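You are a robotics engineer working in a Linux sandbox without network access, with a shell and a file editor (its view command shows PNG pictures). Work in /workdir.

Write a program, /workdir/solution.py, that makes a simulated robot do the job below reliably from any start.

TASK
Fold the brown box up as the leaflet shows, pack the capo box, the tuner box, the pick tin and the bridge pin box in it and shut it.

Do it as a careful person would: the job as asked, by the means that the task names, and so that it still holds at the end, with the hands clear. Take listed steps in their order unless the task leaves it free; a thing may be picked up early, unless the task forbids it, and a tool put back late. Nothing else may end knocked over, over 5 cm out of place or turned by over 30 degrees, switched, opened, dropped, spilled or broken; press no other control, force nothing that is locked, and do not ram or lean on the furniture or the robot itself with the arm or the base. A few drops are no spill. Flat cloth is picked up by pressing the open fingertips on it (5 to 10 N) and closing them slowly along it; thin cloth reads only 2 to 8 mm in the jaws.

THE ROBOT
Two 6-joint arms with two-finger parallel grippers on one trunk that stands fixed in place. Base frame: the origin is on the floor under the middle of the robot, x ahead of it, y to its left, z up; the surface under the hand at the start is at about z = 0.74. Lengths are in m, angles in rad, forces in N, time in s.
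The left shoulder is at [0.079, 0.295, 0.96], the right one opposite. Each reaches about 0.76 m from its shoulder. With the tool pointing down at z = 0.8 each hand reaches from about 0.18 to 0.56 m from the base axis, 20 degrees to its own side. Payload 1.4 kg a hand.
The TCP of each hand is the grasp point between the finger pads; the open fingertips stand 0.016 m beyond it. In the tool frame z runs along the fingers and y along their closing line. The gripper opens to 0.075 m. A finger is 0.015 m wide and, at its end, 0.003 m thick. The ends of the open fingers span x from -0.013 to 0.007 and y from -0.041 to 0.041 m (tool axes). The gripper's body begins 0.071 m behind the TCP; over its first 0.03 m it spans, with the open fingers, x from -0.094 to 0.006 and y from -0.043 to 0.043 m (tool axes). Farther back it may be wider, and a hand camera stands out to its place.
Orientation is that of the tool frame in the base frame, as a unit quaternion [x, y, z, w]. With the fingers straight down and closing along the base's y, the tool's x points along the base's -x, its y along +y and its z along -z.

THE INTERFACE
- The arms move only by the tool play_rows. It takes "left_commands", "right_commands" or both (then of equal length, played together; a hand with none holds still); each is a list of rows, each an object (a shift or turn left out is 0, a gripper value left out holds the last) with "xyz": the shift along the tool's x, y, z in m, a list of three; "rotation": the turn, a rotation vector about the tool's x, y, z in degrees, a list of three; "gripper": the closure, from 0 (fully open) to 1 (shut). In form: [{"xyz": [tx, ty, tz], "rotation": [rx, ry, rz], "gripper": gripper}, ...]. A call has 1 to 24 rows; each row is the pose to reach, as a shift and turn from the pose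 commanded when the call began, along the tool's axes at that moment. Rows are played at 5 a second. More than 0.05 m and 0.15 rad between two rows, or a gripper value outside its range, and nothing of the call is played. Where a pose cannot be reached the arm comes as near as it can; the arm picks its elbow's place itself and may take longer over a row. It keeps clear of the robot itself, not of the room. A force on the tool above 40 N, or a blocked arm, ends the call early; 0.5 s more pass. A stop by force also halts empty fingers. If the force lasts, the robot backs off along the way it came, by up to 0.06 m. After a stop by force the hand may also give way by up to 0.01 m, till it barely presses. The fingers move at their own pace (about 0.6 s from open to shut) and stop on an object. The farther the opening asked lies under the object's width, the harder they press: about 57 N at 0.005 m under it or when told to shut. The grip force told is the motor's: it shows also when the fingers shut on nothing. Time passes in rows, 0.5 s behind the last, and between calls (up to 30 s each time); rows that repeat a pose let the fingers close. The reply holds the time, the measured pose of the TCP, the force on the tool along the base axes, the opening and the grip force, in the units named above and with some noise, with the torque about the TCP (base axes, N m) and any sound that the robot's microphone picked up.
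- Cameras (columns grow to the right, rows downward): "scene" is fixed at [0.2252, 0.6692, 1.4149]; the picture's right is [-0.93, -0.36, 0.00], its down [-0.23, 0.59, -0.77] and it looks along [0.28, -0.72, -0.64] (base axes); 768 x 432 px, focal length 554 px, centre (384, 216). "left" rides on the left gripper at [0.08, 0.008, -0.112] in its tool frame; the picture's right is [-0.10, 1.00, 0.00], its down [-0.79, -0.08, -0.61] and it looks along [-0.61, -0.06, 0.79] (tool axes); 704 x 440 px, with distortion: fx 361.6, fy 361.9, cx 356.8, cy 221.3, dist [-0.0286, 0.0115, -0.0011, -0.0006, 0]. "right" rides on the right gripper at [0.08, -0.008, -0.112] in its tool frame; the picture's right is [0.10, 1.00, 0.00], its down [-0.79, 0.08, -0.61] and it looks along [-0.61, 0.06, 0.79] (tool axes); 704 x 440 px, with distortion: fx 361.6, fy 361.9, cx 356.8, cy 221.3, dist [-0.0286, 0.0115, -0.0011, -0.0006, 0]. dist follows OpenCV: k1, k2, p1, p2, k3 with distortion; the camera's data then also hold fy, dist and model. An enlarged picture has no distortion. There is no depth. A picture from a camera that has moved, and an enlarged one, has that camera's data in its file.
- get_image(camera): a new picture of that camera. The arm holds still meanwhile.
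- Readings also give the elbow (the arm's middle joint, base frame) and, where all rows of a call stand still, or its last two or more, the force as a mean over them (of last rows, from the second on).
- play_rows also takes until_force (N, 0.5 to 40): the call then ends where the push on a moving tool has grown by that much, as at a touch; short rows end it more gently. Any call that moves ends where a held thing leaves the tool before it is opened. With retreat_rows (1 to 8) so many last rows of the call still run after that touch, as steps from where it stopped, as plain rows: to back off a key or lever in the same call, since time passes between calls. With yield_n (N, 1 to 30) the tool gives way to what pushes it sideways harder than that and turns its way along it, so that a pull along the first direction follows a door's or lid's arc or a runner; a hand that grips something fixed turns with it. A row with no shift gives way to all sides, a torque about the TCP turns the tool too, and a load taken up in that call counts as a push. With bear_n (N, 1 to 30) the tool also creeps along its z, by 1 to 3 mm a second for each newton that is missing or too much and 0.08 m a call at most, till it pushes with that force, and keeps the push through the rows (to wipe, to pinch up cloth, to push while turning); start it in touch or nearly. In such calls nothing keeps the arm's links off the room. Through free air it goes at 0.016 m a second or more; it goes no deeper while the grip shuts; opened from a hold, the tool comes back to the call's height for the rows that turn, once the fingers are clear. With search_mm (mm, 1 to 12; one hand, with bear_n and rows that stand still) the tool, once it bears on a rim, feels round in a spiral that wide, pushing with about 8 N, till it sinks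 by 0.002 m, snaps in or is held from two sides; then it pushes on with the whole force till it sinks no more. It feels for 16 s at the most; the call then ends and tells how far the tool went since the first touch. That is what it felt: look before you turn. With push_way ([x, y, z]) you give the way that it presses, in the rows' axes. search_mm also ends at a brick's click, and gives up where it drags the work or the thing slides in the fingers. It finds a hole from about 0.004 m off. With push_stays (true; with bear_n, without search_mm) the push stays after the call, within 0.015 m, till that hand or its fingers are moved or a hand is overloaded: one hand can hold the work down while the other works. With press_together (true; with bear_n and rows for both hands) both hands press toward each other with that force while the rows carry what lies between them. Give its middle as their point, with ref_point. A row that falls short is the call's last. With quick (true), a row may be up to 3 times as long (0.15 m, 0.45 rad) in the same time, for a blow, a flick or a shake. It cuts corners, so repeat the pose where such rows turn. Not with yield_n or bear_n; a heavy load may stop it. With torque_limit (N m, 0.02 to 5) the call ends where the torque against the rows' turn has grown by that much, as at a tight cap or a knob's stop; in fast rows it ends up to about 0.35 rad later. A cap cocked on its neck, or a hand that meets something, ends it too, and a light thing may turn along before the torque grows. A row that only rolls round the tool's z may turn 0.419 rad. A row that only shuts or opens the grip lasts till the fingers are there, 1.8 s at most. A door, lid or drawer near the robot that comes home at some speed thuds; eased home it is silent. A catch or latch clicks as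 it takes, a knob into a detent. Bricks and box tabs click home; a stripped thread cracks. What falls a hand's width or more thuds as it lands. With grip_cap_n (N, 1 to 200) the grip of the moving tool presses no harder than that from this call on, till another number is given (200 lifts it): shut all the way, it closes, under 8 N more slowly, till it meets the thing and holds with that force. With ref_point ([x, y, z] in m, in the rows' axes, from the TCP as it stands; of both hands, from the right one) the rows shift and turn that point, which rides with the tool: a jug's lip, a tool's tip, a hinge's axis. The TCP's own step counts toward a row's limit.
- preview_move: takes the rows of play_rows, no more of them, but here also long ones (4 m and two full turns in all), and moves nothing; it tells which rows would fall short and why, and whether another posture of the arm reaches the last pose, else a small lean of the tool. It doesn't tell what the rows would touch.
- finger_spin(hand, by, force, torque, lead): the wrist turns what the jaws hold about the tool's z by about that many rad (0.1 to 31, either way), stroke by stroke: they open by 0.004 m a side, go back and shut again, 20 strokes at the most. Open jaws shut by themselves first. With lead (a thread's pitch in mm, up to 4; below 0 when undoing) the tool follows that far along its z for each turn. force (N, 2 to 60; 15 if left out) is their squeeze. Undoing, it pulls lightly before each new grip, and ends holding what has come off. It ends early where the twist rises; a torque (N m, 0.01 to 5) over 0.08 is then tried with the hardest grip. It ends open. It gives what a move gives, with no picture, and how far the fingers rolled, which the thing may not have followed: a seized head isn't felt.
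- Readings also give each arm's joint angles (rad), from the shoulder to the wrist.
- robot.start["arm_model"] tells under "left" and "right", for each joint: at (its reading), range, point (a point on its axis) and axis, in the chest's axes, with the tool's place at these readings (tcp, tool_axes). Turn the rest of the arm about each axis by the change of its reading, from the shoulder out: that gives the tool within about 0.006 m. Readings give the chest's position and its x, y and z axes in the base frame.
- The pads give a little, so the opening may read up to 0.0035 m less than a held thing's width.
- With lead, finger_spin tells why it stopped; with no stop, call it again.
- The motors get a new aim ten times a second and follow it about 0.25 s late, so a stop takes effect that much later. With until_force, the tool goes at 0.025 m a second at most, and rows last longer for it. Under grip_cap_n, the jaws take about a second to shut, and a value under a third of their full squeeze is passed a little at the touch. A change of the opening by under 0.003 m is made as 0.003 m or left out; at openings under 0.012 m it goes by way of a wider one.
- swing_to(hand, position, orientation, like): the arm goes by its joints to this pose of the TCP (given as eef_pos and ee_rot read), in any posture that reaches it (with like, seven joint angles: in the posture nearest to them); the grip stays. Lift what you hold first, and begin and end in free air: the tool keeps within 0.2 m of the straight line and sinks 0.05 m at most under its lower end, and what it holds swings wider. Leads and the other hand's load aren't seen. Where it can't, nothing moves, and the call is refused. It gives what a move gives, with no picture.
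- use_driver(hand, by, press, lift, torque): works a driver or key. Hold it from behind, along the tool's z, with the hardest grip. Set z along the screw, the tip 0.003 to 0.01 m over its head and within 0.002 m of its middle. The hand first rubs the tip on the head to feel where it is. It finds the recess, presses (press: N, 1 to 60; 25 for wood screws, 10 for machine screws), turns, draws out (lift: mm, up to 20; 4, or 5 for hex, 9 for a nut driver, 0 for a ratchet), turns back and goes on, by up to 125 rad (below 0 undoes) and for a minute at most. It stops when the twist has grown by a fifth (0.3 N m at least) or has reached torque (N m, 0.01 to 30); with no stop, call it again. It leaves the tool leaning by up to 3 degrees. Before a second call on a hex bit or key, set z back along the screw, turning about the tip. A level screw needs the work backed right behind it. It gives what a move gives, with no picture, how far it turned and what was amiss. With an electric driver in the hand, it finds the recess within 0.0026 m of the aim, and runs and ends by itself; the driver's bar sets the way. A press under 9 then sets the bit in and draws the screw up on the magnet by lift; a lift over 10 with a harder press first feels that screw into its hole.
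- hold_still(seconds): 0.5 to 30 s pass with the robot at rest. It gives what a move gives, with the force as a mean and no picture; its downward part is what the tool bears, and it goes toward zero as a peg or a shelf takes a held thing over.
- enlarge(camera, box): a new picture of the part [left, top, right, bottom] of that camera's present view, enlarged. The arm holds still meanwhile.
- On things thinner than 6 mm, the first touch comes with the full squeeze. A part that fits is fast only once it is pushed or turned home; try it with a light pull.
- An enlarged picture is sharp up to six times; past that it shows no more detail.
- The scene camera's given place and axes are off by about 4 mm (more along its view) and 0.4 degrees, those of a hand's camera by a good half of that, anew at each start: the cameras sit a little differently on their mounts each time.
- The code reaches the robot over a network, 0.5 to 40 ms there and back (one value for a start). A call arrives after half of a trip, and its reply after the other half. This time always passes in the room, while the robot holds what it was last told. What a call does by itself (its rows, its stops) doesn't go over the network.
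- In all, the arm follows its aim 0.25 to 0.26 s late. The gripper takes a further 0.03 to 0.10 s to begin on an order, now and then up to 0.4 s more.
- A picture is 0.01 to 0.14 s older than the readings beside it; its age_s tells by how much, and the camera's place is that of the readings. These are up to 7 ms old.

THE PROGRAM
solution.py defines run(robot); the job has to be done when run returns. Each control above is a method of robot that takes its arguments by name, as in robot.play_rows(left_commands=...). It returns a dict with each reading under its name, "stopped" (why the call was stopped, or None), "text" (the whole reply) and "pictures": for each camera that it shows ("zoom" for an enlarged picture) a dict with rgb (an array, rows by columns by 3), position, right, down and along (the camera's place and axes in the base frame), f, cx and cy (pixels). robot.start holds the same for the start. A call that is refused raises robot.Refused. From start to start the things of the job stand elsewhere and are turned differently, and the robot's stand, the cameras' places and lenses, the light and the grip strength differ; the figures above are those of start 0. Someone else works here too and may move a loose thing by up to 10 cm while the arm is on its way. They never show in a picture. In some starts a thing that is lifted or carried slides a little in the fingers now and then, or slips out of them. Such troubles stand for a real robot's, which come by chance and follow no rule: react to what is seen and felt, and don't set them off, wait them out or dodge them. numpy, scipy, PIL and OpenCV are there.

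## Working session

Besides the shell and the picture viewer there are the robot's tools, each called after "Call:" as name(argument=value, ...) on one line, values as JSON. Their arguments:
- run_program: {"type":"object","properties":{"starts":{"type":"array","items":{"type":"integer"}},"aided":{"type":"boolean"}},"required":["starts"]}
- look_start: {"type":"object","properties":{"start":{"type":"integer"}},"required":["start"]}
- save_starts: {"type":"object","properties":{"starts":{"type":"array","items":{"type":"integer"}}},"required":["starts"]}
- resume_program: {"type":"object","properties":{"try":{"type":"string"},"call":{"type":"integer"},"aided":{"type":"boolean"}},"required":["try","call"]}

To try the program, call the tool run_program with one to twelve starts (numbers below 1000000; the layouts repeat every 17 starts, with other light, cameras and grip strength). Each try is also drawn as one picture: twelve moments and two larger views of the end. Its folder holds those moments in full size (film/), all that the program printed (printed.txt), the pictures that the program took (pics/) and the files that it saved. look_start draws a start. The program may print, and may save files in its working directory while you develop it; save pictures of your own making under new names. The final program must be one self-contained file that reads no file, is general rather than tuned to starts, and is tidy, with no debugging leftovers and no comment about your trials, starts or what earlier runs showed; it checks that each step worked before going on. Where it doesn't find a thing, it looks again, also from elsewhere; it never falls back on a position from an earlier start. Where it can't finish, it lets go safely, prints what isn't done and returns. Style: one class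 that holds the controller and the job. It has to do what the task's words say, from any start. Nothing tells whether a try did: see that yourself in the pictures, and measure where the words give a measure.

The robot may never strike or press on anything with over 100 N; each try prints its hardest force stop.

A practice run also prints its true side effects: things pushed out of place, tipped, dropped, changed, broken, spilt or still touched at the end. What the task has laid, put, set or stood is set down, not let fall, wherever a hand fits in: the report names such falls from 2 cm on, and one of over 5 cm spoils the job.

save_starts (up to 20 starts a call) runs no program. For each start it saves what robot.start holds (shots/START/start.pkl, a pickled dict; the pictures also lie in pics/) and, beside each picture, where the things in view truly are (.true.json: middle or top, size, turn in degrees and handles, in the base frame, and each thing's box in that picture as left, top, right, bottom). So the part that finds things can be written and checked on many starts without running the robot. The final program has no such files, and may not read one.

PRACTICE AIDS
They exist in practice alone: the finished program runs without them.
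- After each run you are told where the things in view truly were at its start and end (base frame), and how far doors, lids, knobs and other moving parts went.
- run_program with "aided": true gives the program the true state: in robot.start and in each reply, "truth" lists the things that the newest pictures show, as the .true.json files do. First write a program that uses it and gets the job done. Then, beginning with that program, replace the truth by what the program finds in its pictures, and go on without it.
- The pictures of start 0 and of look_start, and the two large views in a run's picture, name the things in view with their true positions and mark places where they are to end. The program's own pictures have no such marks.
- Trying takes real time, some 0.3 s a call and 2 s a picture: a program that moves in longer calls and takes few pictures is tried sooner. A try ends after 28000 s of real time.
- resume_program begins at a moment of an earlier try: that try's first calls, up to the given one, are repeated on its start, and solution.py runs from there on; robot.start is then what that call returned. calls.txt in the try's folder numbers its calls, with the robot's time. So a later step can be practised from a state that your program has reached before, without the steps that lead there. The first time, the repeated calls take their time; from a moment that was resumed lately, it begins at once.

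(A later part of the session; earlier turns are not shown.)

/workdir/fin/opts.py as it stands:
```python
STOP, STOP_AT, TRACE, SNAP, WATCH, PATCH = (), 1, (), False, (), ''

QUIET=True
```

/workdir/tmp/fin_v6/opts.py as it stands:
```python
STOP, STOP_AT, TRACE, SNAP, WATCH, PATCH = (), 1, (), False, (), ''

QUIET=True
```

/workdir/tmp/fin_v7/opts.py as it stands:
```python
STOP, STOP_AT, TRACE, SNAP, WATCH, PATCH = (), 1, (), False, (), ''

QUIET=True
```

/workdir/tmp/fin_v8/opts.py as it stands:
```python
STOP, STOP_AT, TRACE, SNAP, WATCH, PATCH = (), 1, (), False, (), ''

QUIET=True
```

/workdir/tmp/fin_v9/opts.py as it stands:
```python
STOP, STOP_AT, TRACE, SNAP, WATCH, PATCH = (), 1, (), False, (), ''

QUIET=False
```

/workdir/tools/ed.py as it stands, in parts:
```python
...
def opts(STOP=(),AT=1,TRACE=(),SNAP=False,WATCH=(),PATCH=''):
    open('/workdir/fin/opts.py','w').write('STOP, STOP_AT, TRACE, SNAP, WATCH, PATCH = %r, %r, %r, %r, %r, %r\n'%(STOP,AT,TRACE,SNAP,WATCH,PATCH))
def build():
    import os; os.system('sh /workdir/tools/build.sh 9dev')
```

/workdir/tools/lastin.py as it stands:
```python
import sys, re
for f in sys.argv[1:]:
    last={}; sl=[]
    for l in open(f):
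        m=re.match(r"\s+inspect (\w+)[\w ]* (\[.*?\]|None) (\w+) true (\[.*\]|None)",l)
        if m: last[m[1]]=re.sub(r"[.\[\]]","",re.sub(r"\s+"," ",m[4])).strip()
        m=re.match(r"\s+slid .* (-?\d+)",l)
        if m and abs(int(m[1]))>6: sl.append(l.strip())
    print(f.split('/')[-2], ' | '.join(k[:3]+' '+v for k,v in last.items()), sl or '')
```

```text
truly, parts that move: brown box right side turns from 90 (shut) to 0 (open) degrees: 0 at the start, 0 to 160.1 on the way, 89.3 at the end; brown box right front ear turns from 90 (shut) to 0 (open) degrees: -0 at the start, -75.8 to 159.8 on the way, 89.6 at the end; brown box front wall turns from 90 (shut) to 0 (open) degrees: -0 at the start, -4.4 to 90.7 on the way, 89.4 at the end; brown box wall top turns from 90 (shut) to 0 (open) degrees: -0 at the start, -1.3 to 83.7 on the way, 82.4 at the end; brown box right back ear turns from 90 (shut) to 0 (open) degrees: 0 at the start, -75.8 to 167.3 on the way, 89.3 at the end; brown box inner wall turns from 90 (shut) to 0 (open) degrees: 0 at the start, -1.5 to 130.6 on the way, 96.6 at the end; brown box left front ear turns from 90 (shut) to 0 (open) degrees: -0 at the start, -78.3 to 162.8 on the way, 89.6 at the end; brown box left side turns from 90 (shut) to 0 (open) degrees: 0 at the start, 0 to 160.8 on the way, 89 at the end
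The box is folded, packed and shut.
end c436 t=713 box 392 -28 z741 yaw 0 tilt 0 Rwing=89 Rside=89 Lwing=89 Lside=89 Rfear=90 Lfear=90 top=82 lid=91 Rbear=89 Lbear=89 back=88
TRIES {} troubles ()

start 134: the program ran to its end; ended at 703 s after 435 calls; force stops 0; side effects: none; picture: runs/166_start134/film.png
truly, at the start (base frame, m): brown box middle [0.355, -0.131, 0.741], turned -77.0 degrees; capo box middle [0.262, 0.133, 0.749], turned -15.0 degrees; brown box inside top [0.357, -0.131, 0.743], turned -77.0 degrees; tuner box middle [0.512, -0.297, 0.749], turned -10.0 degrees; pick tin middle [0.43, 0.118, 0.748], turned -121.0 degrees; bridge pin box middle [0.431, -0.319, 0.748], turned -94.0 degrees; brown box right side middle [0.38, -0.238, 0.741], turned to 0.0 degrees (shut 90.0, open 0.0); brown box right front ear middle [0.289, -0.259, 0.741], turned to -0.0 degrees (shut 90.0, open 0.0); brown box left side middle [0.33, -0.025, 0.741], turned to 0.0 degrees (shut 90.0, open 0.0); brown box left front ear middle [0.238, -0.047, 0.741], turned to -0.0 degrees (shut 90.0, open 0.0); brown box front wall middle [0.266, -0.153, 0.741], turned to -0.0 degrees (shut 90.0, open 0.0); brown box wall top middle [0.241, -0.159, 0.741], turned to -0.0 degrees (shut 90.0, open 0.0); brown box inner wall middle [0.216, -0.165, 0.741], turned to 0.0 degrees (shut 90.0, open 0.0); brown box right back ear middle [0.469, -0.216, 0.741], turned to 0.0 degrees (shut 90.0, open 0.0); brown box left back ear middle [0.419, -0.004, 0.741], turned to 0.0 degrees (shut 90.0, open 0.0); brown box back wall middle [0.444, -0.11, 0.741], turned to -0.0 degrees (shut 90.0, open 0.0)
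truly, at the end (base frame, m): brown box middle [0.396, -0.036, 0.741], turned -88.0 degrees; brown box right lid wing middle [0.403, -0.118, 0.77], turned to 90.4 degrees (shut 90.0, open 0.0); brown box right side middle [0.398, -0.123, 0.764], turned to 89.1 degrees (shut 90.0, open 0.0); brown box left lid wing middle [0.398, 0.046, 0.77], turned to 89.4 degrees (shut 90.0, open 0.0); brown box left side middle [0.394, 0.05, 0.764], turned to 89.1 degrees (shut 90.0, open 0.0); brown box right front ear middle [0.332, -0.096, 0.764], turned to 89.6 degrees (shut 90.0, open 0.0); brown box left front ear middle [0.328, 0.02, 0.764], turned to 89.6 degrees (shut 90.0, open 0.0); brown box wall top middle [0.33, -0.038, 0.787], turned to 82.9 degrees (shut 90.0, open 0.0); brown box lid middle [0.403, -0.036, 0.787], turned to 92.5 degrees (shut 90.0, open 0.0); brown box lid flap middle [0.338, -0.038, 0.769], turned to 87.0 degrees (shut 90.0, open 0.0); brown box inner wall middle [0.334, -0.038, 0.765], turned to 96.1 degrees (shut 90.0, open 0.0); brown box front wall middle [0.327, -0.038, 0.764], turned to 89.4 degrees (shut 90.0, open 0.0); brown box back wall middle [0.466, -0.034, 0.764], turned to 87.1 degrees (shut 90.0, open 0.0); fret brush middle [0.492, 0.267, 0.76], turned -6.0 degrees; graphite bottle middle [0.562, 0.247, 0.769], turned -90.0 degrees; fretboard oil bottle middle [0.562, 0.307, 0.779], turned -90.0 degrees
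truly, parts that move: brown box right side turns from 90 (shut) to 0 (open) degrees: 0 at the start, 0 to 159.9 on the way, 89.1 at the end; brown box right front ear turns from 90 (shut) to 0 (open) degrees: -0 at the start, -74.9 to 158.4 on the way, 89.6 at the end; brown box left side turns from 90 (shut) to 0 (open) degrees: 0 at the start, 0 to 160.5 on the way, 89.1 at the end; brown box left front ear turns from 90 (shut) to 0 (open) degrees: -0 at the start, -77.3 to 155.2 on the way, 89.6 at the end; brown box front wall turns from 90 (shut) to 0 (open) degrees: -0 at the start, -4 to 90.7 on the way, 89.4 at the end; brown box wall top turns from 90 (shut) to 0 (open) degrees: -0 at the start, -0.9 to 84.5 on the way, 82.9 at the end; brown box inner wall turns from 90 (shut) to 0 (open) degrees: 0 at the start, -1 to 125.6 on the way, 96.1 at the end; brown box right back ear turns from 90 (shut) to 0 (open) degrees: 0 at the start, -74.8 to 166.9 on the way, 89.3 at the end
The box is folded, packed and shut.
end c435 t=703 box 396 -36 z741 yaw 2 tilt 0 Rwing=90 Rside=89 Lwing=89 Lside=89 Rfear=90 Lfear=90 top=83 lid=92 Rbear=89 tuck=87 back=88
TRIES {} troubles ()

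start 135: the program ran to its end; ended at 725 s after 444 calls; force stops 0; side effects: none; picture: runs/166_start135/film.png
truly, at the start (base frame, m): brown box middle [0.365, -0.007, 0.741], turned -110.0 degrees; capo box middle [0.275, 0.288, 0.749], turned -57.0 degrees; brown box inside top [0.367, -0.007, 0.743], turned -110.0 degrees; tuner box middle [0.254, -0.183, 0.749], turned 90.0 degrees; pick tin middle [0.292, 0.203, 0.748], turned -23.0 degrees; bridge pin box middle [0.359, -0.271, 0.748], turned 155.0 degrees; brown box right side middle [0.328, -0.109, 0.741], turned to 0.0 degrees (shut 90.0, open 0.0); brown box left front ear middle [0.314, 0.128, 0.741], turned to -0.0 degrees (shut 90.0, open 0.0); brown box right front ear middle [0.239, -0.077, 0.741], turned to -0.0 degrees (shut 90.0, open 0.0); brown box left side middle [0.403, 0.096, 0.741], turned to 0.0 degrees (shut 90.0, open 0.0); brown box right back ear middle [0.414, -0.14, 0.741], turned to 0.0 degrees (shut 90.0, open 0.0); brown box front wall middle [0.279, 0.025, 0.741], turned to -0.0 degrees (shut 90.0, open 0.0); brown box back wall middle [0.452, -0.038, 0.741], turned to -0.0 degrees (shut 90.0, open 0.0); brown box wall top middle [0.255, 0.034, 0.741], turned to -0.0 degrees (shut 90.0, open 0.0); brown box left back ear middle [0.488, 0.064, 0.741], turned to 0.0 degrees (shut 90.0, open 0.0); fret brush middle [0.442, 0.367, 0.76], turned -6.0 degrees
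truly, at the end (base frame, m): brown box middle [0.384, -0.018, 0.741], turned -92.0 degrees; capo box middle [0.357, 0.017, 0.752], turned -92.0 degrees; brown box right lid wing middle [0.385, -0.101, 0.771], turned to 88.0 degrees (shut 90.0, open 0.0); brown box right side middle [0.38, -0.105, 0.764], turned to 89.6 degrees (shut 90.0, open 0.0); brown box left lid wing middle [0.392, 0.064, 0.771], turned to 90.2 degrees (shut 90.0, open 0.0); brown box left side middle [0.388, 0.069, 0.764], turned to 89.0 degrees (shut 90.0, open 0.0); brown box right front ear middle [0.316, -0.073, 0.764], turned to 89.6 degrees (shut 90.0, open 0.0); brown box left front ear middle [0.321, 0.043, 0.765], turned to 89.6 degrees (shut 90.0, open 0.0); brown box wall top middle [0.318, -0.015, 0.787], turned to 83.1 degrees (shut 90.0, open 0.0); brown box lid middle [0.391, -0.018, 0.788], turned to 91.7 degrees (shut 90.0, open 0.0); brown box lid flap middle [0.326, -0.015, 0.771], turned to 87.6 degrees (shut 90.0, open 0.0); brown box inner wall middle [0.322, -0.015, 0.765], turned to 95.9 degrees (shut 90.0, open 0.0); brown box front wall middle [0.315, -0.015, 0.764], turned to 89.4 degrees (shut 90.0, open 0.0); brown box back wall middle [0.454, -0.021, 0.764], turned to 87.1 degrees (shut 90.0, open 0.0); power plug middle [0.36, -0.341, 0.746], turned -90.0 degrees; power plug middle [0.36, -0.383, 0.746], turned -90.0 degrees
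truly, parts that move: brown box right side turns from 90 (shut) to 0 (open) degrees: 0 at the start, 0 to 160.2 on the way, 89.6 at the end; brown box left front ear turns from 90 (shut) to 0 (open) degrees: -0 at the start, -77.1 to 162.5 on the way, 89.6 at the end; brown box right front ear turns from 90 (shut) to 0 (open) degrees: -0 at the start, -76.4 to 161.9 on the way, 89.6 at the end; brown box left side turns from 90 (shut) to 0 (open) degrees: 0 at the start, 0 to 160.5 on the way, 89 at the end; brown box right back ear turns from 90 (shut) to 0 (open) degrees: 0 at the start, -76.4 to 166.9 on the way, 89.3 at the end; brown box front wall turns from 90 (shut) to 0 (open) degrees: -0 at the start, -4.9 to 90.7 on the way, 89.4 at the end; brown box back wall turns from 90 (shut) to 0 (open) degrees: -0 at the start, -0 to 90.6 on the way, 87.1 at the end; brown box wall top turns from 90 (shut) to 0 (open) degrees: -0 at the start, -0.9 to 84.9 on the way, 83.1 at the end
The box is folded, packed and shut.
end c444 t=725 box 384 -18 z741 yaw -2 tilt 0 Rwing=88 Rside=90 Lwing=90 Lside=89 Rfear=90 Lfear=90 top=83 lid=92 tuck=88 Lbear=89 inner=96 back=88
TRIES {'the tuck': 2} troubles ()

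start 137: the program ran to its end; ended at 712 s after 440 calls; force stops 0; side effects: none; picture: runs/166_start137/film.png
truly, at the start (base frame, m): brown box middle [0.463, 0.014, 0.741], turned -99.0 degrees; capo box middle [0.412, 0.232, 0.749], turned -27.0 degrees; brown box inside top [0.465, 0.014, 0.743], turned -99.0 degrees; tuner box middle [0.37, -0.255, 0.749], turned 92.0 degrees; pick tin middle [0.611, 0.182, 0.748], turned -154.0 degrees; bridge pin box middle [0.57, -0.189, 0.748], turned -2.0 degrees; brown box left front ear middle [0.386, 0.136, 0.741], turned to -0.0 degrees (shut 90.0, open 0.0); brown box inner wall middle [0.321, 0.035, 0.741], turned to 0.0 degrees (shut 90.0, open 0.0); brown box wall top middle [0.347, 0.031, 0.741], turned to -0.0 degrees (shut 90.0, open 0.0); brown box front wall middle [0.372, 0.028, 0.741], turned to -0.0 degrees (shut 90.0, open 0.0); patch lead middle [0.353, -0.45, 0.743]; brown box left side middle [0.479, 0.122, 0.741], turned to 0.0 degrees (shut 90.0, open 0.0); power lead middle [0.353, -0.538, 0.743]; power lead middle [0.353, -0.362, 0.743]; brown box right front ear middle [0.353, -0.08, 0.741], turned to -0.0 degrees (shut 90.0, open 0.0); patch plug middle [0.47, -0.471, 0.747], turned -90.0 degrees
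truly, at the end (base frame, m): brown box middle [0.392, 0.01, 0.741], turned -89.0 degrees; brown box left lid wing middle [0.395, 0.092, 0.77], turned to 89.0 degrees (shut 90.0, open 0.0); brown box left side middle [0.391, 0.097, 0.764], turned to 89.2 degrees (shut 90.0, open 0.0); brown box right lid wing middle [0.398, -0.072, 0.77], turned to 89.2 degrees (shut 90.0, open 0.0); brown box right side middle [0.393, -0.077, 0.764], turned to 89.1 degrees (shut 90.0, open 0.0); brown box left front ear middle [0.325, 0.067, 0.764], turned to 89.6 degrees (shut 90.0, open 0.0); brown box right front ear middle [0.327, -0.049, 0.764], turned to 89.6 degrees (shut 90.0, open 0.0); brown box wall top middle [0.326, 0.009, 0.787], turned to 83.6 degrees (shut 90.0, open 0.0); brown box lid middle [0.399, 0.01, 0.787], turned to 92.5 degrees (shut 90.0, open 0.0); brown box lid flap middle [0.334, 0.009, 0.769], turned to 86.9 degrees (shut 90.0, open 0.0); brown box inner wall middle [0.33, 0.009, 0.765], turned to 95.4 degrees (shut 90.0, open 0.0); brown box front wall middle [0.323, 0.009, 0.764], turned to 89.4 degrees (shut 90.0, open 0.0); brown box back wall middle [0.462, 0.011, 0.764], turned to 87.1 degrees (shut 90.0, open 0.0); power lead middle [0.353, -0.362, 0.743]; power plug middle [0.46, -0.341, 0.746], turned -90.0 degrees; power plug middle [0.46, -0.383, 0.746], turned -90.0 degrees
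truly, parts that move: brown box left front ear turns from 90 (shut) to 0 (open) degrees: -0 at the start, -78.2 to 161.2 on the way, 89.6 at the end; brown box inner wall turns from 90 (shut) to 0 (open) degrees: 0 at the start, -1.2 to 126.6 on the way, 95.4 at the end; brown box wall top turns from 90 (shut) to 0 (open) degrees: -0 at the start, -0.8 to 85.1 on the way, 83.6 at the end; brown box front wall turns from 90 (shut) to 0 (open) degrees: -0 at the start, -5.7 to 90.7 on the way, 89.4 at the end; brown box left side turns from 90 (shut) to 0 (open) degrees: 0 at the start, 0 to 160.7 on the way, 89.2 at the end; brown box right front ear turns from 90 (shut) to 0 (open) degrees: -0 at the start, -77.4 to 159.5 on the way, 89.6 at the end; brown box right side turns from 90 (shut) to 0 (open) degrees: 0 at the start, 0 to 160.5 on the way, 89.1 at the end; brown box right back ear turns from 90 (shut) to 0 (open) degrees: 0 at the start, -77.4 to 168.7 on the way, 89.3 at the end
The box is folded, packed and shut.
end c440 t=711 box 392 10 z741 yaw 1 tilt 0 Lwing=89 Lside=89 Rwing=89 Rside=89 Lfear=90 Rfear=90 top=84 lid=92 Lbear=89 Rbear=89 tuck=87 back=88
TRIES {'packing the pick tin': 2} troubles ()

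start 138: the program ran to its end; ended at 710 s after 439 calls; force stops 0; side effects: none; picture: runs/166_start138/film.png
truly, at the start (base frame, m): brown box middle [0.346, 0.003, 0.741], turned -83.0 degrees; capo box middle [0.338, 0.235, 0.749], turned -43.0 degrees; brown box inside top [0.348, 0.003, 0.743], turned -83.0 degrees; tuner box middle [0.463, -0.219, 0.749], turned -173.0 degrees; pick tin middle [0.497, 0.214, 0.748], turned -40.0 degrees; bridge pin box middle [0.541, -0.212, 0.748], turned -83.0 degrees; patch plug middle [0.37, -0.521, 0.747], turned -90.0 degrees; patch plug middle [0.37, -0.479, 0.747], turned -90.0 degrees; power plug middle [0.36, -0.567, 0.746], turned -90.0 degrees; patch lead middle [0.252, -0.5, 0.743]; power plug middle [0.36, -0.609, 0.746], turned -90.0 degrees; power plug middle [0.36, -0.433, 0.746], turned -90.0 degrees; power lead middle [0.252, -0.588, 0.743]; power plug middle [0.36, -0.391, 0.746], turned -90.0 degrees; power lead middle [0.252, -0.412, 0.743]; brown box left side middle [0.333, 0.111, 0.741], turned to 0.0 degrees (shut 90.0, open 0.0)
truly, at the end (base frame, m): brown box middle [0.384, 0.007, 0.741], turned -91.0 degrees; brown box left lid wing middle [0.39, 0.089, 0.771], turned to 90.9 degrees (shut 90.0, open 0.0); brown box right lid wing middle [0.387, -0.075, 0.771], turned to 89.0 degrees (shut 90.0, open 0.0); brown box left side middle [0.386, 0.094, 0.764], turned to 89.5 degrees (shut 90.0, open 0.0); brown box right side middle [0.383, -0.08, 0.764], turned to 89.0 degrees (shut 90.0, open 0.0); brown box left front ear middle [0.32, 0.067, 0.764], turned to 89.6 degrees (shut 90.0, open 0.0); brown box right front ear middle [0.317, -0.05, 0.765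], turned to 89.6 degrees (shut 90.0, open 0.0); brown box wall top middle [0.318, 0.009, 0.787], turned to 83.6 degrees (shut 90.0, open 0.0); brown box lid middle [0.392, 0.007, 0.788], turned to 91.7 degrees (shut 90.0, open 0.0); brown box lid flap middle [0.327, 0.008, 0.771], turned to 87.6 degrees (shut 90.0, open 0.0); brown box inner wall middle [0.322, 0.008, 0.765], turned to 95.5 degrees (shut 90.0, open 0.0); brown box front wall middle [0.315, 0.009, 0.764], turned to 89.4 degrees (shut 90.0, open 0.0); fret brush middle [0.442, 0.317, 0.76], turned -6.0 degrees; brown box back wall middle [0.455, 0.006, 0.764], turned to 87.1 degrees (shut 90.0, open 0.0); graphite bottle middle [0.512, 0.297, 0.769], turned -90.0 degrees; fretboard oil bottle middle [0.512, 0.357, 0.779], turned -90.0 degrees
truly, parts that move: brown box left side turns from 90 (shut) to 0 (open) degrees: 0 at the start, 0 to 159.9 on the way, 89.5 at the end; brown box right side turns from 90 (shut) to 0 (open) degrees: 0 at the start, 0 to 160.4 on the way, 89 at the end; brown box right front ear turns from 90 (shut) to 0 (open) degrees: -0 at the start, -77.1 to 163.1 on the way, 89.6 at the end; brown box left back ear turns from 90 (shut) to 0 (open) degrees: 0 at the start, -73.2 to 166.7 on the way, 89.3 at the end; brown box left front ear turns from 90 (shut) to 0 (open) degrees: -0 at the start, -75 to 161.2 on the way, 89.6 at the end; brown box right back ear turns from 90 (shut) to 0 (open) degrees: 0 at the start, -74.6 to 168.9 on the way, 89.3 at the end; brown box front wall turns from 90 (shut) to 0 (open) degrees: -0 at the start, -2.4 to 90.7 on the way, 89.4 at the end; brown box left lid wing turns from 90 (shut) to 0 (open) degrees: 0 at the start, 0 to 163.2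 on the way, 90.9 at the end
The box is folded, packed and shut.
end c439 t=710 box 384 7 z741 yaw -1 tilt 0 Lwing=91 Rwing=89 Lside=90 Rside=89 Lfear=90 Rfear=90 top=84 lid=92 Rbear=89 tuck=88 inner=96 front=89 back=87
TRIES {} troubles ()

start 139: the program ran to its end; ended at 708 s after 440 calls; force stops 0; side effects: none; picture: runs/166_start139/film.png
truly, at the start (base frame, m): brown box middle [0.424, 0.08, 0.741], turned -80.0 degrees; capo box middle [0.276, 0.27, 0.749], turned 171.0 degrees; brown box inside top [0.426, 0.08, 0.743], turned -80.0 degrees; tuner box middle [0.459, -0.15, 0.749], turned 166.0 degrees; pick tin middle [0.374, 0.27, 0.748], turned 146.0 degrees; bridge pin box middle [0.34, -0.146, 0.748], turned -74.0 degrees; brown box left front ear middle [0.313, 0.171, 0.741], turned to -0.0 degrees (shut 90.0, open 0.0); brown box left side middle [0.405, 0.187, 0.741], turned to 0.0 degrees (shut 90.0, open 0.0); brown box right front ear middle [0.351, -0.044, 0.741], turned to -0.0 degrees (shut 90.0, open 0.0); brown box front wall middle [0.334, 0.064, 0.741], turned to -0.0 degrees (shut 90.0, open 0.0); brown box wall top middle [0.309, 0.059, 0.741], turned to -0.0 degrees (shut 90.0, open 0.0); brown box left back ear middle [0.495, 0.203, 0.741], turned to 0.0 degrees (shut 90.0, open 0.0); brown box inner wall middle [0.283, 0.055, 0.741], turned to 0.0 degrees (shut 90.0, open 0.0); brown box right side middle [0.443, -0.028, 0.741], turned to 0.0 degrees (shut 90.0, open 0.0); power plug middle [0.41, -0.291, 0.746], turned -90.0 degrees; power lead middle [0.302, -0.312, 0.743]
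truly, at the end (base frame, m): brown box middle [0.382, 0.028, 0.741], turned -92.0 degrees; brown box left lid wing middle [0.389, 0.11, 0.77], turned to 87.5 degrees (shut 90.0, open 0.0); brown box left side middle [0.384, 0.115, 0.764], turned to 89.4 degrees (shut 90.0, open 0.0); brown box right lid wing middle [0.384, -0.054, 0.77], turned to 89.5 degrees (shut 90.0, open 0.0); brown box right side middle [0.38, -0.059, 0.764], turned to 89.1 degrees (shut 90.0, open 0.0); brown box left front ear middle [0.318, 0.088, 0.764], turned to 89.6 degrees (shut 90.0, open 0.0); brown box right front ear middle [0.314, -0.029, 0.764], turned to 89.6 degrees (shut 90.0, open 0.0); brown box wall top middle [0.316, 0.03, 0.787], turned to 83.3 degrees (shut 90.0, open 0.0); brown box lid middle [0.389, 0.028, 0.787], turned to 92.7 degrees (shut 90.0, open 0.0); brown box lid flap middle [0.324, 0.029, 0.769], turned to 86.8 degrees (shut 90.0, open 0.0); brown box inner wall middle [0.32, 0.03, 0.765], turned to 95.8 degrees (shut 90.0, open 0.0); brown box front wall middle [0.313, 0.03, 0.764], turned to 89.4 degrees (shut 90.0, open 0.0); brown box back wall middle [0.452, 0.026, 0.764], turned to 87.1 degrees (shut 90.0, open 0.0); power plug middle [0.41, -0.291, 0.746], turned -90.0 degrees; power lead middle [0.302, -0.312, 0.743]; power plug middle [0.41, -0.333, 0.746], turned -90.0 degrees
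truly, parts that move: brown box left front ear turns from 90 (shut) to 0 (open) degrees: -0 at the start, -75.2 to 160.9 on the way, 89.6 at the end; brown box left side turns from 90 (shut) to 0 (open) degrees: 0 at the start, 0 to 159.9 on the way, 89.4 at the end; brown box right front ear turns from 90 (shut) to 0 (open) degrees: -0 at the start, -77.8 to 161.9 on the way, 89.6 at the end; brown box front wall turns from 90 (shut) to 0 (open) degrees: -0 at the start, -4.8 to 90.7 on the way, 89.4 at the end; brown box wall top turns from 90 (shut) to 0 (open) degrees: -0 at the start, -1.1 to 84.7 on the way, 83.3 at the end; brown box left back ear turns from 90 (shut) to 0 (open) degrees: 0 at the start, -75.2 to 167.2 on the way, 89.3 at the end; brown box inner wall turns from 90 (shut) to 0 (open) degrees: 0 at the start, -1.3 to 131.2 on the way, 95.8 at the end; brown box right side turns from 90 (shut) to 0 (open) degrees: 0 at the start, 0 to 160.7 on the way, 89.1 at the end
The box is folded, packed and shut.
end c440 t=708 box 382 28 z741 yaw -2 tilt 0 Lwing=88 Lside=89 Rwing=90 Rside=89 Lfear=90 Rfear=90 top=83 lid=93 Lbear=89 tuck=87 back=88
TRIES {} troubles ()

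start 140: the program ran to its end; ended at 722 s after 461 calls; force stops 0; side effects: none; picture: runs/166_start140/film.png
truly, at the start (base frame, m): brown box middle [0.331, 0.044, 0.741], turned -97.0 degrees; capo box middle [0.36, 0.239, 0.749], turned 56.0 degrees; brown box inside top [0.333, 0.043, 0.743], turned -97.0 degrees; tuner box middle [0.347, -0.193, 0.749], turned 51.0 degrees; pick tin middle [0.51, 0.216, 0.748], turned 73.0 degrees; bridge pin box middle [0.484, -0.191, 0.748], turned -86.0 degrees; brown box right back ear middle [0.409, -0.076, 0.741], turned to 0.0 degrees (shut 90.0, open 0.0); brown box right side middle [0.318, -0.065, 0.741], turned to 0.0 degrees (shut 90.0, open 0.0); brown box right lid wing middle [0.499, -0.077, 0.741], turned to 0.0 degrees (shut 90.0, open 0.0); brown box right front ear middle [0.225, -0.053, 0.741], turned to -0.0 degrees (shut 90.0, open 0.0); power plug middle [0.36, -0.341, 0.746], turned -90.0 degrees; brown box left side middle [0.345, 0.152, 0.741], turned to 0.0 degrees (shut 90.0, open 0.0); brown box left front ear middle [0.251, 0.163, 0.741], turned to -0.0 degrees (shut 90.0, open 0.0); brown box back wall middle [0.423, 0.032, 0.741], turned to -0.0 degrees (shut 90.0, open 0.0); brown box front wall middle [0.24, 0.055, 0.741], turned to -0.0 degrees (shut 90.0, open 0.0); brown box wall top middle [0.215, 0.058, 0.741], turned to -0.0 degrees (shut 90.0, open 0.0)
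truly, at the end (base frame, m): brown box middle [0.402, 0.035, 0.741], turned -90.0 degrees; brown box right lid wing middle [0.406, -0.048, 0.771], turned to 87.5 degrees (shut 90.0, open 0.0); brown box left lid wing middle [0.406, 0.117, 0.771], turned to 90.0 degrees (shut 90.0, open 0.0); brown box right side middle [0.402, -0.052, 0.764], turned to 89.0 degrees (shut 90.0, open 0.0); brown box left side middle [0.402, 0.121, 0.764], turned to 89.2 degrees (shut 90.0, open 0.0); brown box left front ear middle [0.336, 0.093, 0.764], turned to 89.6 degrees (shut 90.0, open 0.0); brown box right front ear middle [0.336, -0.024, 0.764], turned to 89.6 degrees (shut 90.0, open 0.0); brown box wall top middle [0.336, 0.035, 0.787], turned to 84.0 degrees (shut 90.0, open 0.0); brown box lid middle [0.409, 0.035, 0.788], turned to 91.6 degrees (shut 90.0, open 0.0); brown box lid flap middle [0.344, 0.035, 0.771], turned to 87.7 degrees (shut 90.0, open 0.0); brown box inner wall middle [0.339, 0.035, 0.765], turned to 95.1 degrees (shut 90.0, open 0.0); brown box front wall middle [0.332, 0.035, 0.764], turned to 89.4 degrees (shut 90.0, open 0.0); brown box back wall middle [0.472, 0.035, 0.764], turned to 87.0 degrees (shut 90.0, open 0.0); fret brush middle [0.442, 0.367, 0.76], turned -6.0 degrees; graphite bottle middle [0.512, 0.347, 0.769], turned -90.0 degrees; power plug middle [0.36, -0.341, 0.746], turned -90.0 degrees
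truly, parts that move: brown box right back ear turns from 90 (shut) to 0 (open) degrees: 0 at the start, -72.7 to 171.2 on the way, 89.3 at the end; brown box right side turns from 90 (shut) to 0 (open) degrees: 0 at the start, 0 to 159.9 on the way, 89 at the end; brown box right lid wing turns from 90 (shut) to 0 (open) degrees: 0 at the start, -0.5 to 164.1 on the way, 87.5 at the end; brown box right front ear turns from 90 (shut) to 0 (open) degrees: -0 at the start, -75.6 to 158.5 on the way, 89.6 at the end; brown box left side turns from 90 (shut) to 0 (open) degrees: 0 at the start, 0 to 160.1 on the way, 89.2 at the end; brown box left front ear turns from 90 (shut) to 0 (open) degrees: -0 at the start, -75.8 to 161.6 on the way, 89.6 at the end; brown box back wall turns from 90 (shut) to 0 (open) degrees: -0 at the start, -0.3 to 90.6 on the way, 87 at the end; brown box front wall turns from 90 (shut) to 0 (open) degrees: -0 at the start, -5.3 to 90.7 on the way, 89.4 at the end
Trouble with packing the tuner box: the tuner box is not between the fingers
The box is folded, packed and shut.
end c461 t=722 box 402 35 z741 yaw 0 tilt 0 Rwing=88 Lwing=90 Rside=89 Lside=89 Lfear=90 Rfear=90 top=84 lid=92 Rbear=89 Lbear=89 back=88
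TRIES {'packing the tuner box': 2} troubles ('packing the tuner box',)

start 141: the program ran to its end; ended at 693 s after 439 calls; force stops 0; side effects: none; picture: runs/166_start141/film.png
truly, at the start (base frame, m): brown box middle [0.425, 0.002, 0.741], turned -89.0 degrees; capo box middle [0.453, 0.193, 0.749], turned -90.0 degrees; brown box inside top [0.426, 0.002, 0.743], turned -89.0 degrees; tuner box middle [0.411, -0.316, 0.749], turned 5.0 degrees; pick tin middle [0.238, 0.211, 0.748], turned 145.0 degrees; bridge pin box middle [0.415, -0.202, 0.748], turned 52.0 degrees; brown box left front ear middle [0.328, 0.109, 0.741], turned to -0.0 degrees (shut 90.0, open 0.0); brown box right front ear middle [0.333, -0.109, 0.741], turned to -0.0 degrees (shut 90.0, open 0.0); brown box wall top middle [0.307, -0.001, 0.741], turned to -0.0 degrees (shut 90.0, open 0.0); brown box front wall middle [0.333, 0.0, 0.741], turned to -0.0 degrees (shut 90.0, open 0.0); brown box inner wall middle [0.282, -0.002, 0.741], turned to 0.0 degrees (shut 90.0, open 0.0); brown box left side middle [0.422, 0.111, 0.741], turned to 0.0 degrees (shut 90.0, open 0.0); brown box right side middle [0.427, -0.107, 0.741], turned to 0.0 degrees (shut 90.0, open 0.0); brown box left back ear middle [0.513, 0.113, 0.741], turned to 0.0 degrees (shut 90.0, open 0.0); brown box back wall middle [0.517, 0.004, 0.741], turned to -0.0 degrees (shut 90.0, open 0.0); brown box right back ear middle [0.519, -0.105, 0.741], turned to 0.0 degrees (shut 90.0, open 0.0)
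truly, at the end (base frame, m): brown box middle [0.381, 0.018, 0.741], turned -89.0 degrees; brown box left lid wing middle [0.383, 0.1, 0.77], turned to 88.5 degrees (shut 90.0, open 0.0); brown box left side middle [0.379, 0.105, 0.764], turned to 89.5 degrees (shut 90.0, open 0.0); brown box right lid wing middle [0.387, -0.063, 0.77], turned to 92.7 degrees (shut 90.0, open 0.0); brown box right side middle [0.383, -0.069, 0.764], turned to 89.1 degrees (shut 90.0, open 0.0); brown box left front ear middle [0.314, 0.075, 0.764], turned to 89.6 degrees (shut 90.0, open 0.0); brown box right front ear middle [0.316, -0.042, 0.764], turned to 89.6 degrees (shut 90.0, open 0.0); brown box wall top middle [0.315, 0.016, 0.787], turned to 83.7 degrees (shut 90.0, open 0.0); brown box lid middle [0.388, 0.018, 0.787], turned to 92.2 degrees (shut 90.0, open 0.0); brown box lid flap middle [0.323, 0.017, 0.77], turned to 87.2 degrees (shut 90.0, open 0.0); brown box inner wall middle [0.319, 0.017, 0.765], turned to 95.3 degrees (shut 90.0, open 0.0); brown box front wall middle [0.312, 0.016, 0.764], turned to 89.4 degrees (shut 90.0, open 0.0); brown box back wall middle [0.451, 0.019, 0.764], turned to 87.1 degrees (shut 90.0, open 0.0); fret brush middle [0.492, 0.317, 0.76], turned -6.0 degrees; graphite bottle middle [0.562, 0.297, 0.769], turned -90.0 degrees; care case middle [0.337, 0.467, 0.756], turned -90.0 degrees
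truly, parts that move: brown box left front ear turns from 90 (shut) to 0 (open) degrees: -0 at the start, -78.1 to 158.9 on the way, 89.6 at the end; brown box right front ear turns from 90 (shut) to 0 (open) degrees: -0 at the start, -77.7 to 159.9 on the way, 89.6 at the end; brown box wall top turns from 90 (shut) to 0 (open) degrees: -0 at the start, -1.2 to 85.4 on the way, 83.7 at the end; brown box front wall turns from 90 (shut) to 0 (open) degrees: -0 at the start, -5.8 to 90.7 on the way, 89.4 at the end; brown box inner wall turns from 90 (shut) to 0 (open) degrees: 0 at the start, -1.5 to 127.4 on the way, 95.3 at the end; brown box left side turns from 90 (shut) to 0 (open) degrees: 0 at the start, 0 to 160.7 on the way, 89.5 at the end; brown box right side turns from 90 (shut) to 0 (open) degrees: 0 at the start, 0 to 160.6 on the way, 89.1 at the end; brown box left back ear turns from 90 (shut) to 0 (open) degrees: 0 at the start, -78 to 167.7 on the way, 89.3 at the end
The box is folded, packed and shut.
end c439 t=692 box 381 18 z741 yaw 1 tilt 0 Lwing=88 Lside=90 Rwing=93 Rside=89 Lfear=90 Rfear=90 top=84 lid=92 Lbear=89 Rbear=89 back=88
TRIES {} troubles ()

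start 142: the program ran to its end; ended at 687 s after 430 calls; force stops 0; side effects: none; picture: runs/166_start142/film.png
truly, at the start (base frame, m): brown box middle [0.39, -0.003, 0.741], turned -98.0 degrees; capo box middle [0.272, 0.23, 0.749], turned 118.0 degrees; brown box inside top [0.391, -0.003, 0.743], turned -98.0 degrees; tuner box middle [0.324, -0.281, 0.749], turned 13.0 degrees; pick tin middle [0.458, 0.201, 0.748], turned 67.0 degrees; bridge pin box middle [0.443, -0.197, 0.748], turned -74.0 degrees; brown box right side middle [0.375, -0.111, 0.741], turned to 0.0 degrees (shut 90.0, open 0.0); brown box right front ear middle [0.282, -0.098, 0.741], turned to -0.0 degrees (shut 90.0, open 0.0); brown box right back ear middle [0.466, -0.123, 0.741], turned to 0.0 degrees (shut 90.0, open 0.0); brown box left front ear middle [0.311, 0.118, 0.741], turned to -0.0 degrees (shut 90.0, open 0.0); brown box left side middle [0.404, 0.105, 0.741], turned to 0.0 degrees (shut 90.0, open 0.0); power plug middle [0.41, -0.341, 0.746], turned -90.0 degrees; brown box wall top middle [0.273, 0.013, 0.741], turned to -0.0 degrees (shut 90.0, open 0.0); brown box front wall middle [0.299, 0.009, 0.741], turned to -0.0 degrees (shut 90.0, open 0.0); brown box inner wall middle [0.248, 0.016, 0.741], turned to 0.0 degrees (shut 90.0, open 0.0); brown box back wall middle [0.481, -0.015, 0.741], turned to -0.0 degrees (shut 90.0, open 0.0)
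truly, at the end (base frame, m): brown box middle [0.398, -0.008, 0.741], turned -89.0 degrees; brown box right lid wing middle [0.404, -0.089, 0.769], turned to 91.1 degrees (shut 90.0, open 0.0); brown box right side middle [0.399, -0.094, 0.764], turned to 89.4 degrees (shut 90.0, open 0.0); brown box left lid wing middle [0.401, 0.075, 0.769], turned to 87.5 degrees (shut 90.0, open 0.0); brown box left side middle [0.396, 0.079, 0.764], turned to 89.2 degrees (shut 90.0, open 0.0); brown box right front ear middle [0.333, -0.067, 0.764], turned to 89.6 degrees (shut 90.0, open 0.0); brown box left front ear middle [0.331, 0.049, 0.764], turned to 89.6 degrees (shut 90.0, open 0.0); brown box wall top middle [0.332, -0.009, 0.787], turned to 83.4 degrees (shut 90.0, open 0.0); brown box lid middle [0.405, -0.007, 0.786], turned to 93.0 degrees (shut 90.0, open 0.0); brown box lid flap middle [0.34, -0.009, 0.768], turned to 86.5 degrees (shut 90.0, open 0.0); brown box inner wall middle [0.335, -0.009, 0.765], turned to 95.6 degrees (shut 90.0, open 0.0); brown box front wall middle [0.328, -0.009, 0.764], turned to 89.4 degrees (shut 90.0, open 0.0); brown box back wall middle [0.468, -0.006, 0.764], turned to 87.2 degrees (shut 90.0, open 0.0); power plug middle [0.41, -0.341, 0.746], turned -90.0 degrees; power lead middle [0.302, -0.362, 0.743]; power plug middle [0.41, -0.383, 0.746], turned -90.0 degrees
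truly, parts that move: brown box right side turns from 90 (shut) to 0 (open) degrees: 0 at the start, 0 to 159.8 on the way, 89.4 at the end; brown box right front ear turns from 90 (shut) to 0 (open) degrees: -0 at the start, -75 to 163 on the way, 89.6 at the end; brown box right back ear turns from 90 (shut) to 0 (open) degrees: 0 at the start, -74.9 to 168.4 on the way, 89.3 at the end; brown box left front ear turns from 90 (shut) to 0 (open) degrees: -0 at the start, -78.1 to 166.2 on the way, 89.6 at the end; brown box left side turns from 90 (shut) to 0 (open) degrees: 0 at the start, 0 to 160.7 on the way, 89.2 at the end; brown box wall top turns from 90 (shut) to 0 (open) degrees: -0 at the start, -1.1 to 85.4 on the way, 83.4 at the end; brown box front wall turns from 90 (shut) to 0 (open) degrees: -0 at the start, -3.5 to 90.7 on the way, 89.4 at the end; brown box inner wall turns from 90 (shut) to 0 (open) degrees: 0 at the start, -1.4 to 133 on the way, 95.6 at the end
The box is folded, packed and shut.
end c430 t=687 box 398 -8 z741 yaw 1 tilt 0 Rwing=91 Rside=89 Lwing=88 Lside=89 Rfear=90 Lfear=90 top=83 lid=93 Rbear=89 Lbear=89 back=88
TRIES {} troubles ()

start 143: the program ran to its end; ended at 689 s after 427 calls; force stops 0; side effects: none; picture: runs/166_start143/film.png
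truly, at the start (base frame, m): brown box middle [0.432, 0.007, 0.741], turned -76.0 degrees; capo box middle [0.38, 0.234, 0.749], turned 122.0 degrees; brown box inside top [0.434, 0.007, 0.743], turned -76.0 degrees; tuner box middle [0.301, -0.233, 0.749], turned -83.0 degrees; pick tin middle [0.501, 0.218, 0.748], turned -35.0 degrees; bridge pin box middle [0.485, -0.235, 0.748], turned 132.0 degrees; brown box right front ear middle [0.367, -0.122, 0.741], turned to -0.0 degrees (shut 90.0, open 0.0); brown box right side middle [0.459, -0.099, 0.741], turned to 0.0 degrees (shut 90.0, open 0.0); brown box wall top middle [0.318, -0.022, 0.741], turned to -0.0 degrees (shut 90.0, open 0.0); brown box inner wall middle [0.294, -0.028, 0.741], turned to 0.0 degrees (shut 90.0, open 0.0); brown box front wall middle [0.343, -0.016, 0.741], turned to -0.0 degrees (shut 90.0, open 0.0); power plug middle [0.41, -0.341, 0.746], turned -90.0 degrees; brown box left front ear middle [0.315, 0.09, 0.741], turned to -0.0 degrees (shut 90.0, open 0.0); power lead middle [0.302, -0.362, 0.743]; brown box left side middle [0.406, 0.113, 0.741], turned to 0.0 degrees (shut 90.0, open 0.0); brown box right back ear middle [0.547, -0.077, 0.741], turned to 0.0 degrees (shut 90.0, open 0.0)
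truly, at the end (base frame, m): brown box middle [0.389, 0.007, 0.741], turned -90.0 degrees; brown box left lid wing middle [0.393, 0.089, 0.77], turned to 90.5 degrees (shut 90.0, open 0.0); brown box left side middle [0.389, 0.094, 0.764], turned to 89.3 degrees (shut 90.0, open 0.0); brown box right lid wing middle [0.394, -0.074, 0.77], turned to 91.2 degrees (shut 90.0, open 0.0); brown box right side middle [0.39, -0.08, 0.764], turned to 89.1 degrees (shut 90.0, open 0.0); brown box left front ear middle [0.323, 0.065, 0.764], turned to 89.6 degrees (shut 90.0, open 0.0); brown box right front ear middle [0.324, -0.051, 0.764], turned to 89.6 degrees (shut 90.0, open 0.0); brown box wall top middle [0.323, 0.007, 0.787], turned to 84.4 degrees (shut 90.0, open 0.0); brown box lid middle [0.396, 0.007, 0.787], turned to 92.6 degrees (shut 90.0, open 0.0); brown box lid flap middle [0.332, 0.007, 0.769], turned to 86.8 degrees (shut 90.0, open 0.0); brown box inner wall middle [0.327, 0.007, 0.765], turned to 94.6 degrees (shut 90.0, open 0.0); brown box front wall middle [0.32, 0.007, 0.764], turned to 89.4 degrees (shut 90.0, open 0.0); brown box back wall middle [0.459, 0.008, 0.764], turned to 87.2 degrees (shut 90.0, open 0.0); power plug middle [0.41, -0.341, 0.746], turned -90.0 degrees; power lead middle [0.302, -0.362, 0.743]; fret brush middle [0.492, 0.367, 0.76], turned -6.0 degrees
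truly, parts that move: brown box right front ear turns from 90 (shut) to 0 (open) degrees: -0 at the start, -77 to 162.2 on the way, 89.6 at the end; brown box right side turns from 90 (shut) to 0 (open) degrees: 0 at the start, 0 to 160.5 on the way, 89.1 at the end; brown box wall top turns from 90 (shut) to 0 (open) degrees: -0 at the start, -0.8 to 86 on the way, 84.4 at the end; brown box inner wall turns from 90 (shut) to 0 (open) degrees: 0 at the start, -1.2 to 127.5 on the way, 94.6 at the end; brown box front wall turns from 90 (shut) to 0 (open) degrees: -0 at the start, -3.6 to 90.7 on the way, 89.4 at the end; brown box left front ear turns from 90 (shut) to 0 (open) degrees: -0 at the start, -76.2 to 161 on the way, 89.6 at the end; brown box left side turns from 90 (shut) to 0 (open) degrees: 0 at the start, 0 to 160.2 on the way, 89.3 at the end; brown box right back ear turns from 90 (shut) to 0 (open) degrees: 0 at the start, -77 to 168.1 on the way, 89.4 at the end
The box is folded, packed and shut.
end c427 t=689 box 389 7 z741 yaw 0 tilt 0 Lwing=90 Lside=89 Rwing=91 Rside=89 Lfear=90 Rfear=90 top=84 lid=93 Lbear=89 Rbear=89 tuck=87 back=88
TRIES {} troubles ()
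```

```bash
cd /workdir; python3 tools/lastin.py runs/166_*/log.txt; grep "look\[\|^==" runs/166_start131/log.txt | cut -c1-110; cat > /tmp/o.py <<'E'
import sys; sys.path.insert(0,'/workdir/tools')
from ed import *
opts(PATCH='''
def flipped(packer=packer):
    return -1 if packer.box[1, 3] > 0 else 1
packer.nearer_hand = flipped
keep_look = packer.look
def look(packer=packer, keep_look=keep_look):
    f = vars(packer).pop("nearer_hand"); l = vars(packer).pop("look")
    try: keep_look()
    finally: packer.nearer_hand, packer.look = f, l
packer.look = look
''')
open('/workdir/fin/opts.py','a').write("\nQUIET=True\n")
build()
E
python3 /tmp/o.py
```

```text
166_start131 cap -29 35 12 90 0 | tun 23 -36 12 90 0 | pic 20 45 11 89 0 | bri -27 -45 11 90 0 
166_start132 cap -30 34 12 90 0 | tun 22 -37 12 91 0 | pic 18 42 11 90 0 | bri -27 -40 11 90 0 
166_start133 cap -30 30 12 90 0 | tun 23 -37 12 91 0 | pic 18 40 11 90 0 | bri -26 -41 11 92 0 
166_start134 cap -29 35 12 89 0 | tun 22 -35 12 89 0 | pic 20 41 11 90 0 | bri -29 -47 11 90 0 
166_start135 cap -29 34 12 90 0 | tun 21 -37 12 90 0 | pic 20 44 11 90 0 | bri -27 -45 11 90 0 
166_start137 cap -26 34 12 91 0 | tun 22 -37 12 91 0 | pic 22 43 11 91 0 | bri -27 -41 11 91 0 
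166_start138 cap -27 32 12 89 0 | tun 19 -37 12 90 0 | pic 22 39 11 89 0 | bri -26 -44 11 90 0 
166_start139 cap -29 33 12 90 0 | tun 22 -39 12 89 0 | pic 21 38 11 89 0 | bri -26 -44 11 90 0 
166_start140 cap -27 36 12 90 0 | tun 20 -40 12 89 0 | pic 25 38 11 90 0 | bri -29 -45 11 89 0 
166_start141 cap -28 37 12 91 0 | tun 23 -34 12 90 0 | pic 20 43 11 90 0 | bri -24 -45 11 90 0 
166_start142 cap -27 35 12 90 0 | tun 23 -40 12 89 0 | pic 21 43 11 90 0 | bri -28 -45 11 89 0 
166_start143 cap -28 37 12 90 0 | tun 22 -37 12 90 0 | pic 21 42 11 90 0 | bri -26 -42 11 90 0 
== the calibration 
  look[46] t=81 box 353 -98 -13 off -3 7 1  430/489
== the right side -1
  look[69] t=136 box 355 -95 -12 off -3 8 2 Lside=10 Rside=91 Rfear=-42 Rbear=-41 506/566
== the left side +1
  look[88] t=171 box 354 -95 -12 off -4 8 2 Lside=95(91) Rside=91(89) Lfear=-42 Rfear=-41 Lbear=-43 Rbear=-42 
== placing the box -1
  look[97] t=186 box 390 -40 -4 off -6 8 2 Lside=95(91) Rside=93(89) 621/637
== the right ears -1
  look[110] t=218 box 391 -39 -4 off -5 9 2 Lside=95(91) Rside=98(92) Lfear=-40 Rfear=79(81) Lbear=-44 Rbear=8
== the left ears +1
  look[123] t=251 box 390 -39 -5 off -6 8 1 Lside=97(92) Rside=98(92) Lfear=88(84) Rfear=78(81) Lbear=88 Rbear
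== creasing the ends -1
  look[140] t=290 box 406 -34 -5 off -4 8 1 front=28 top=11(1) inner=54(59) back=11 Lside=94(89) Rside=95(88) 
== the front wall +1
  look[172] t=342 box 408 -29 -5 off -5 8 1 front=90 top=81 inner=97(99) 608/716
== placing the tray -1
  look[181] t=355 box 384 -31 -1 off -5 7 1  708/781
== the lid +1
  look[197] t=385 box 386 -31 -1 off -4 8 2 back=37 lid=51 589/614
== the left wing +1
  look[228] t=427 box 393 -26 -1 off -4 7 2 back=44 lid=46 Lwing=95(92) 599/625
== the right wing -1
  look[255] t=463 box 395 -33 -0 off -4 8 2 back=42 lid=46 Lwing=95(88) Rwing=95(88) 671/693
== the tuck +1
  look[267] t=486 box 399 -33 -1 off -5 8 1 back=44 lid=41 tuck=51 666/694
== squaring the front wall -1
  look[277] t=504 box 400 -33 -1 off -4 8 1 top=74(84) 662/690
== packing the capo box 
  look[307] t=546 box 400 -33 -1 off -3 8 1 top=74(84) back=42 lid=40 655/679
== packing the tuner box 
  look[338] t=584 box 400 -33 -1 off -3 8 1 top=74(84) back=42 lid=40 673/696
== packing the pick tin 
  look[369] t=628 box 400 -33 -1 off -3 8 1 top=74(84) back=42 lid=40 653/663
== packing the bridge pin box 
  look[399] t=663 box 399 -33 -1 off -4 8 1 top=73(84) back=41 lid=40 661/684
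== shutting the lid +1
  look[427] t=702 box 396 -36 -1 off -4 8 1 top=73(84) back=89 lid=91(94) tuck=88 Lwing=91(88) Rwing=95(88) 68
```

Call:
resume_program(try="166_start131", call=123, aided=true)

```text
start 131: the program ran to its end; ended at 720 s after 328 calls; force stops 0; side effects: none; picture: runs/167_start131/film.png
truly, at the start (base frame, m): brown box middle [0.356, -0.105, 0.741], turned -104.0 degrees; capo box middle [0.281, 0.127, 0.749], turned 48.0 degrees; brown box inside top [0.357, -0.106, 0.743], turned -104.0 degrees; tuner box middle [0.546, -0.325, 0.749], turned -154.0 degrees; pick tin middle [0.37, 0.141, 0.748], turned 20.0 degrees; bridge pin box middle [0.361, -0.372, 0.748], turned -145.0 degrees; brown box left front ear middle [0.292, 0.024, 0.741], turned to -0.0 degrees (shut 90.0, open 0.0); brown box right back ear middle [0.417, -0.234, 0.741], turned to 0.0 degrees (shut 90.0, open 0.0); brown box right side middle [0.328, -0.211, 0.741], turned to 0.0 degrees (shut 90.0, open 0.0); brown box wall top middle [0.242, -0.076, 0.741], turned to -0.0 degrees (shut 90.0, open 0.0); brown box front wall middle [0.267, -0.082, 0.741], turned to -0.0 degrees (shut 90.0, open 0.0); brown box left side middle [0.383, 0.0, 0.741], turned to 0.0 degrees (shut 90.0, open 0.0); brown box inner wall middle [0.217, -0.07, 0.741], turned to 0.0 degrees (shut 90.0, open 0.0); brown box right lid wing middle [0.506, -0.246, 0.741], turned to 0.0 degrees (shut 90.0, open 0.0); brown box back wall middle [0.445, -0.128, 0.741], turned to -0.0 degrees (shut 90.0, open 0.0); brown box right front ear middle [0.237, -0.187, 0.741], turned to -0.0 degrees (shut 90.0, open 0.0)
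truly, at the end (base frame, m): brown box middle [0.39, -0.029, 0.741], turned -91.0 degrees; brown box left lid wing middle [0.395, 0.054, 0.769], turned to 87.5 degrees (shut 90.0, open 0.0); brown box left side middle [0.391, 0.058, 0.764], turned to 89.2 degrees (shut 90.0, open 0.0); brown box right lid wing middle [0.393, -0.111, 0.769], turned to 90.1 degrees (shut 90.0, open 0.0); brown box right side middle [0.389, -0.116, 0.764], turned to 89.2 degrees (shut 90.0, open 0.0); brown box left front ear middle [0.324, 0.03, 0.764], turned to 89.6 degrees (shut 90.0, open 0.0); brown box right front ear middle [0.323, -0.087, 0.764], turned to 89.6 degrees (shut 90.0, open 0.0); brown box wall top middle [0.324, -0.029, 0.787], turned to 84.0 degrees (shut 90.0, open 0.0); brown box lid middle [0.397, -0.029, 0.786], turned to 93.2 degrees (shut 90.0, open 0.0); brown box lid flap middle [0.332, -0.029, 0.767], turned to 86.3 degrees (shut 90.0, open 0.0); brown box inner wall middle [0.328, -0.029, 0.765], turned to 95.0 degrees (shut 90.0, open 0.0); brown box front wall middle [0.32, -0.029, 0.764], turned to 89.4 degrees (shut 90.0, open 0.0); brown box back wall middle [0.46, -0.03, 0.764], turned to 87.2 degrees (shut 90.0, open 0.0); fret brush middle [0.492, 0.267, 0.76], turned -6.0 degrees; graphite bottle middle [0.562, 0.247, 0.769], turned -90.0 degrees; wax pot middle [0.487, 0.357, 0.765], turned -90.0 degrees
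truly, parts that move: brown box left front ear turns from 90 (shut) to 0 (open) degrees: -0 at the start, -78 to 163.7 on the way, 89.6 at the end; brown box right back ear turns from 90 (shut) to 0 (open) degrees: 0 at the start, -77.4 to 168.7 on the way, 89.4 at the end; brown box right side turns from 90 (shut) to 0 (open) degrees: 0 at the start, 0 to 160.5 on the way, 89.2 at the end; brown box wall top turns from 90 (shut) to 0 (open) degrees: -0 at the start, -0 to 85.5 on the way, 84 at the end; brown box front wall turns from 90 (shut) to 0 (open) degrees: -0 at the start, -5.3 to 90.7 on the way, 89.4 at the end; brown box left side turns from 90 (shut) to 0 (open) degrees: 0 at the start, 0 to 160.7 on the way, 89.2 at the end; brown box inner wall turns from 90 (shut) to 0 (open) degrees: 0 at the start, -0.4 to 128.4 on the way, 95 at the end; brown box right lid wing turns from 90 (shut) to 0 (open) degrees: 0 at the start, -0.3 to 164 on the way, 90.1 at the end
The box is folded, packed and shut.
end c451 t=720 box 390 -29 z741 yaw -1 tilt 0 Lwing=88 Lside=89 Rwing=90 Rside=89 Lfear=90 Rfear=90 top=84 lid=93 Rbear=89 tuck=86 inner=95 front=89 back=87
TRIES {} troubles ()
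```

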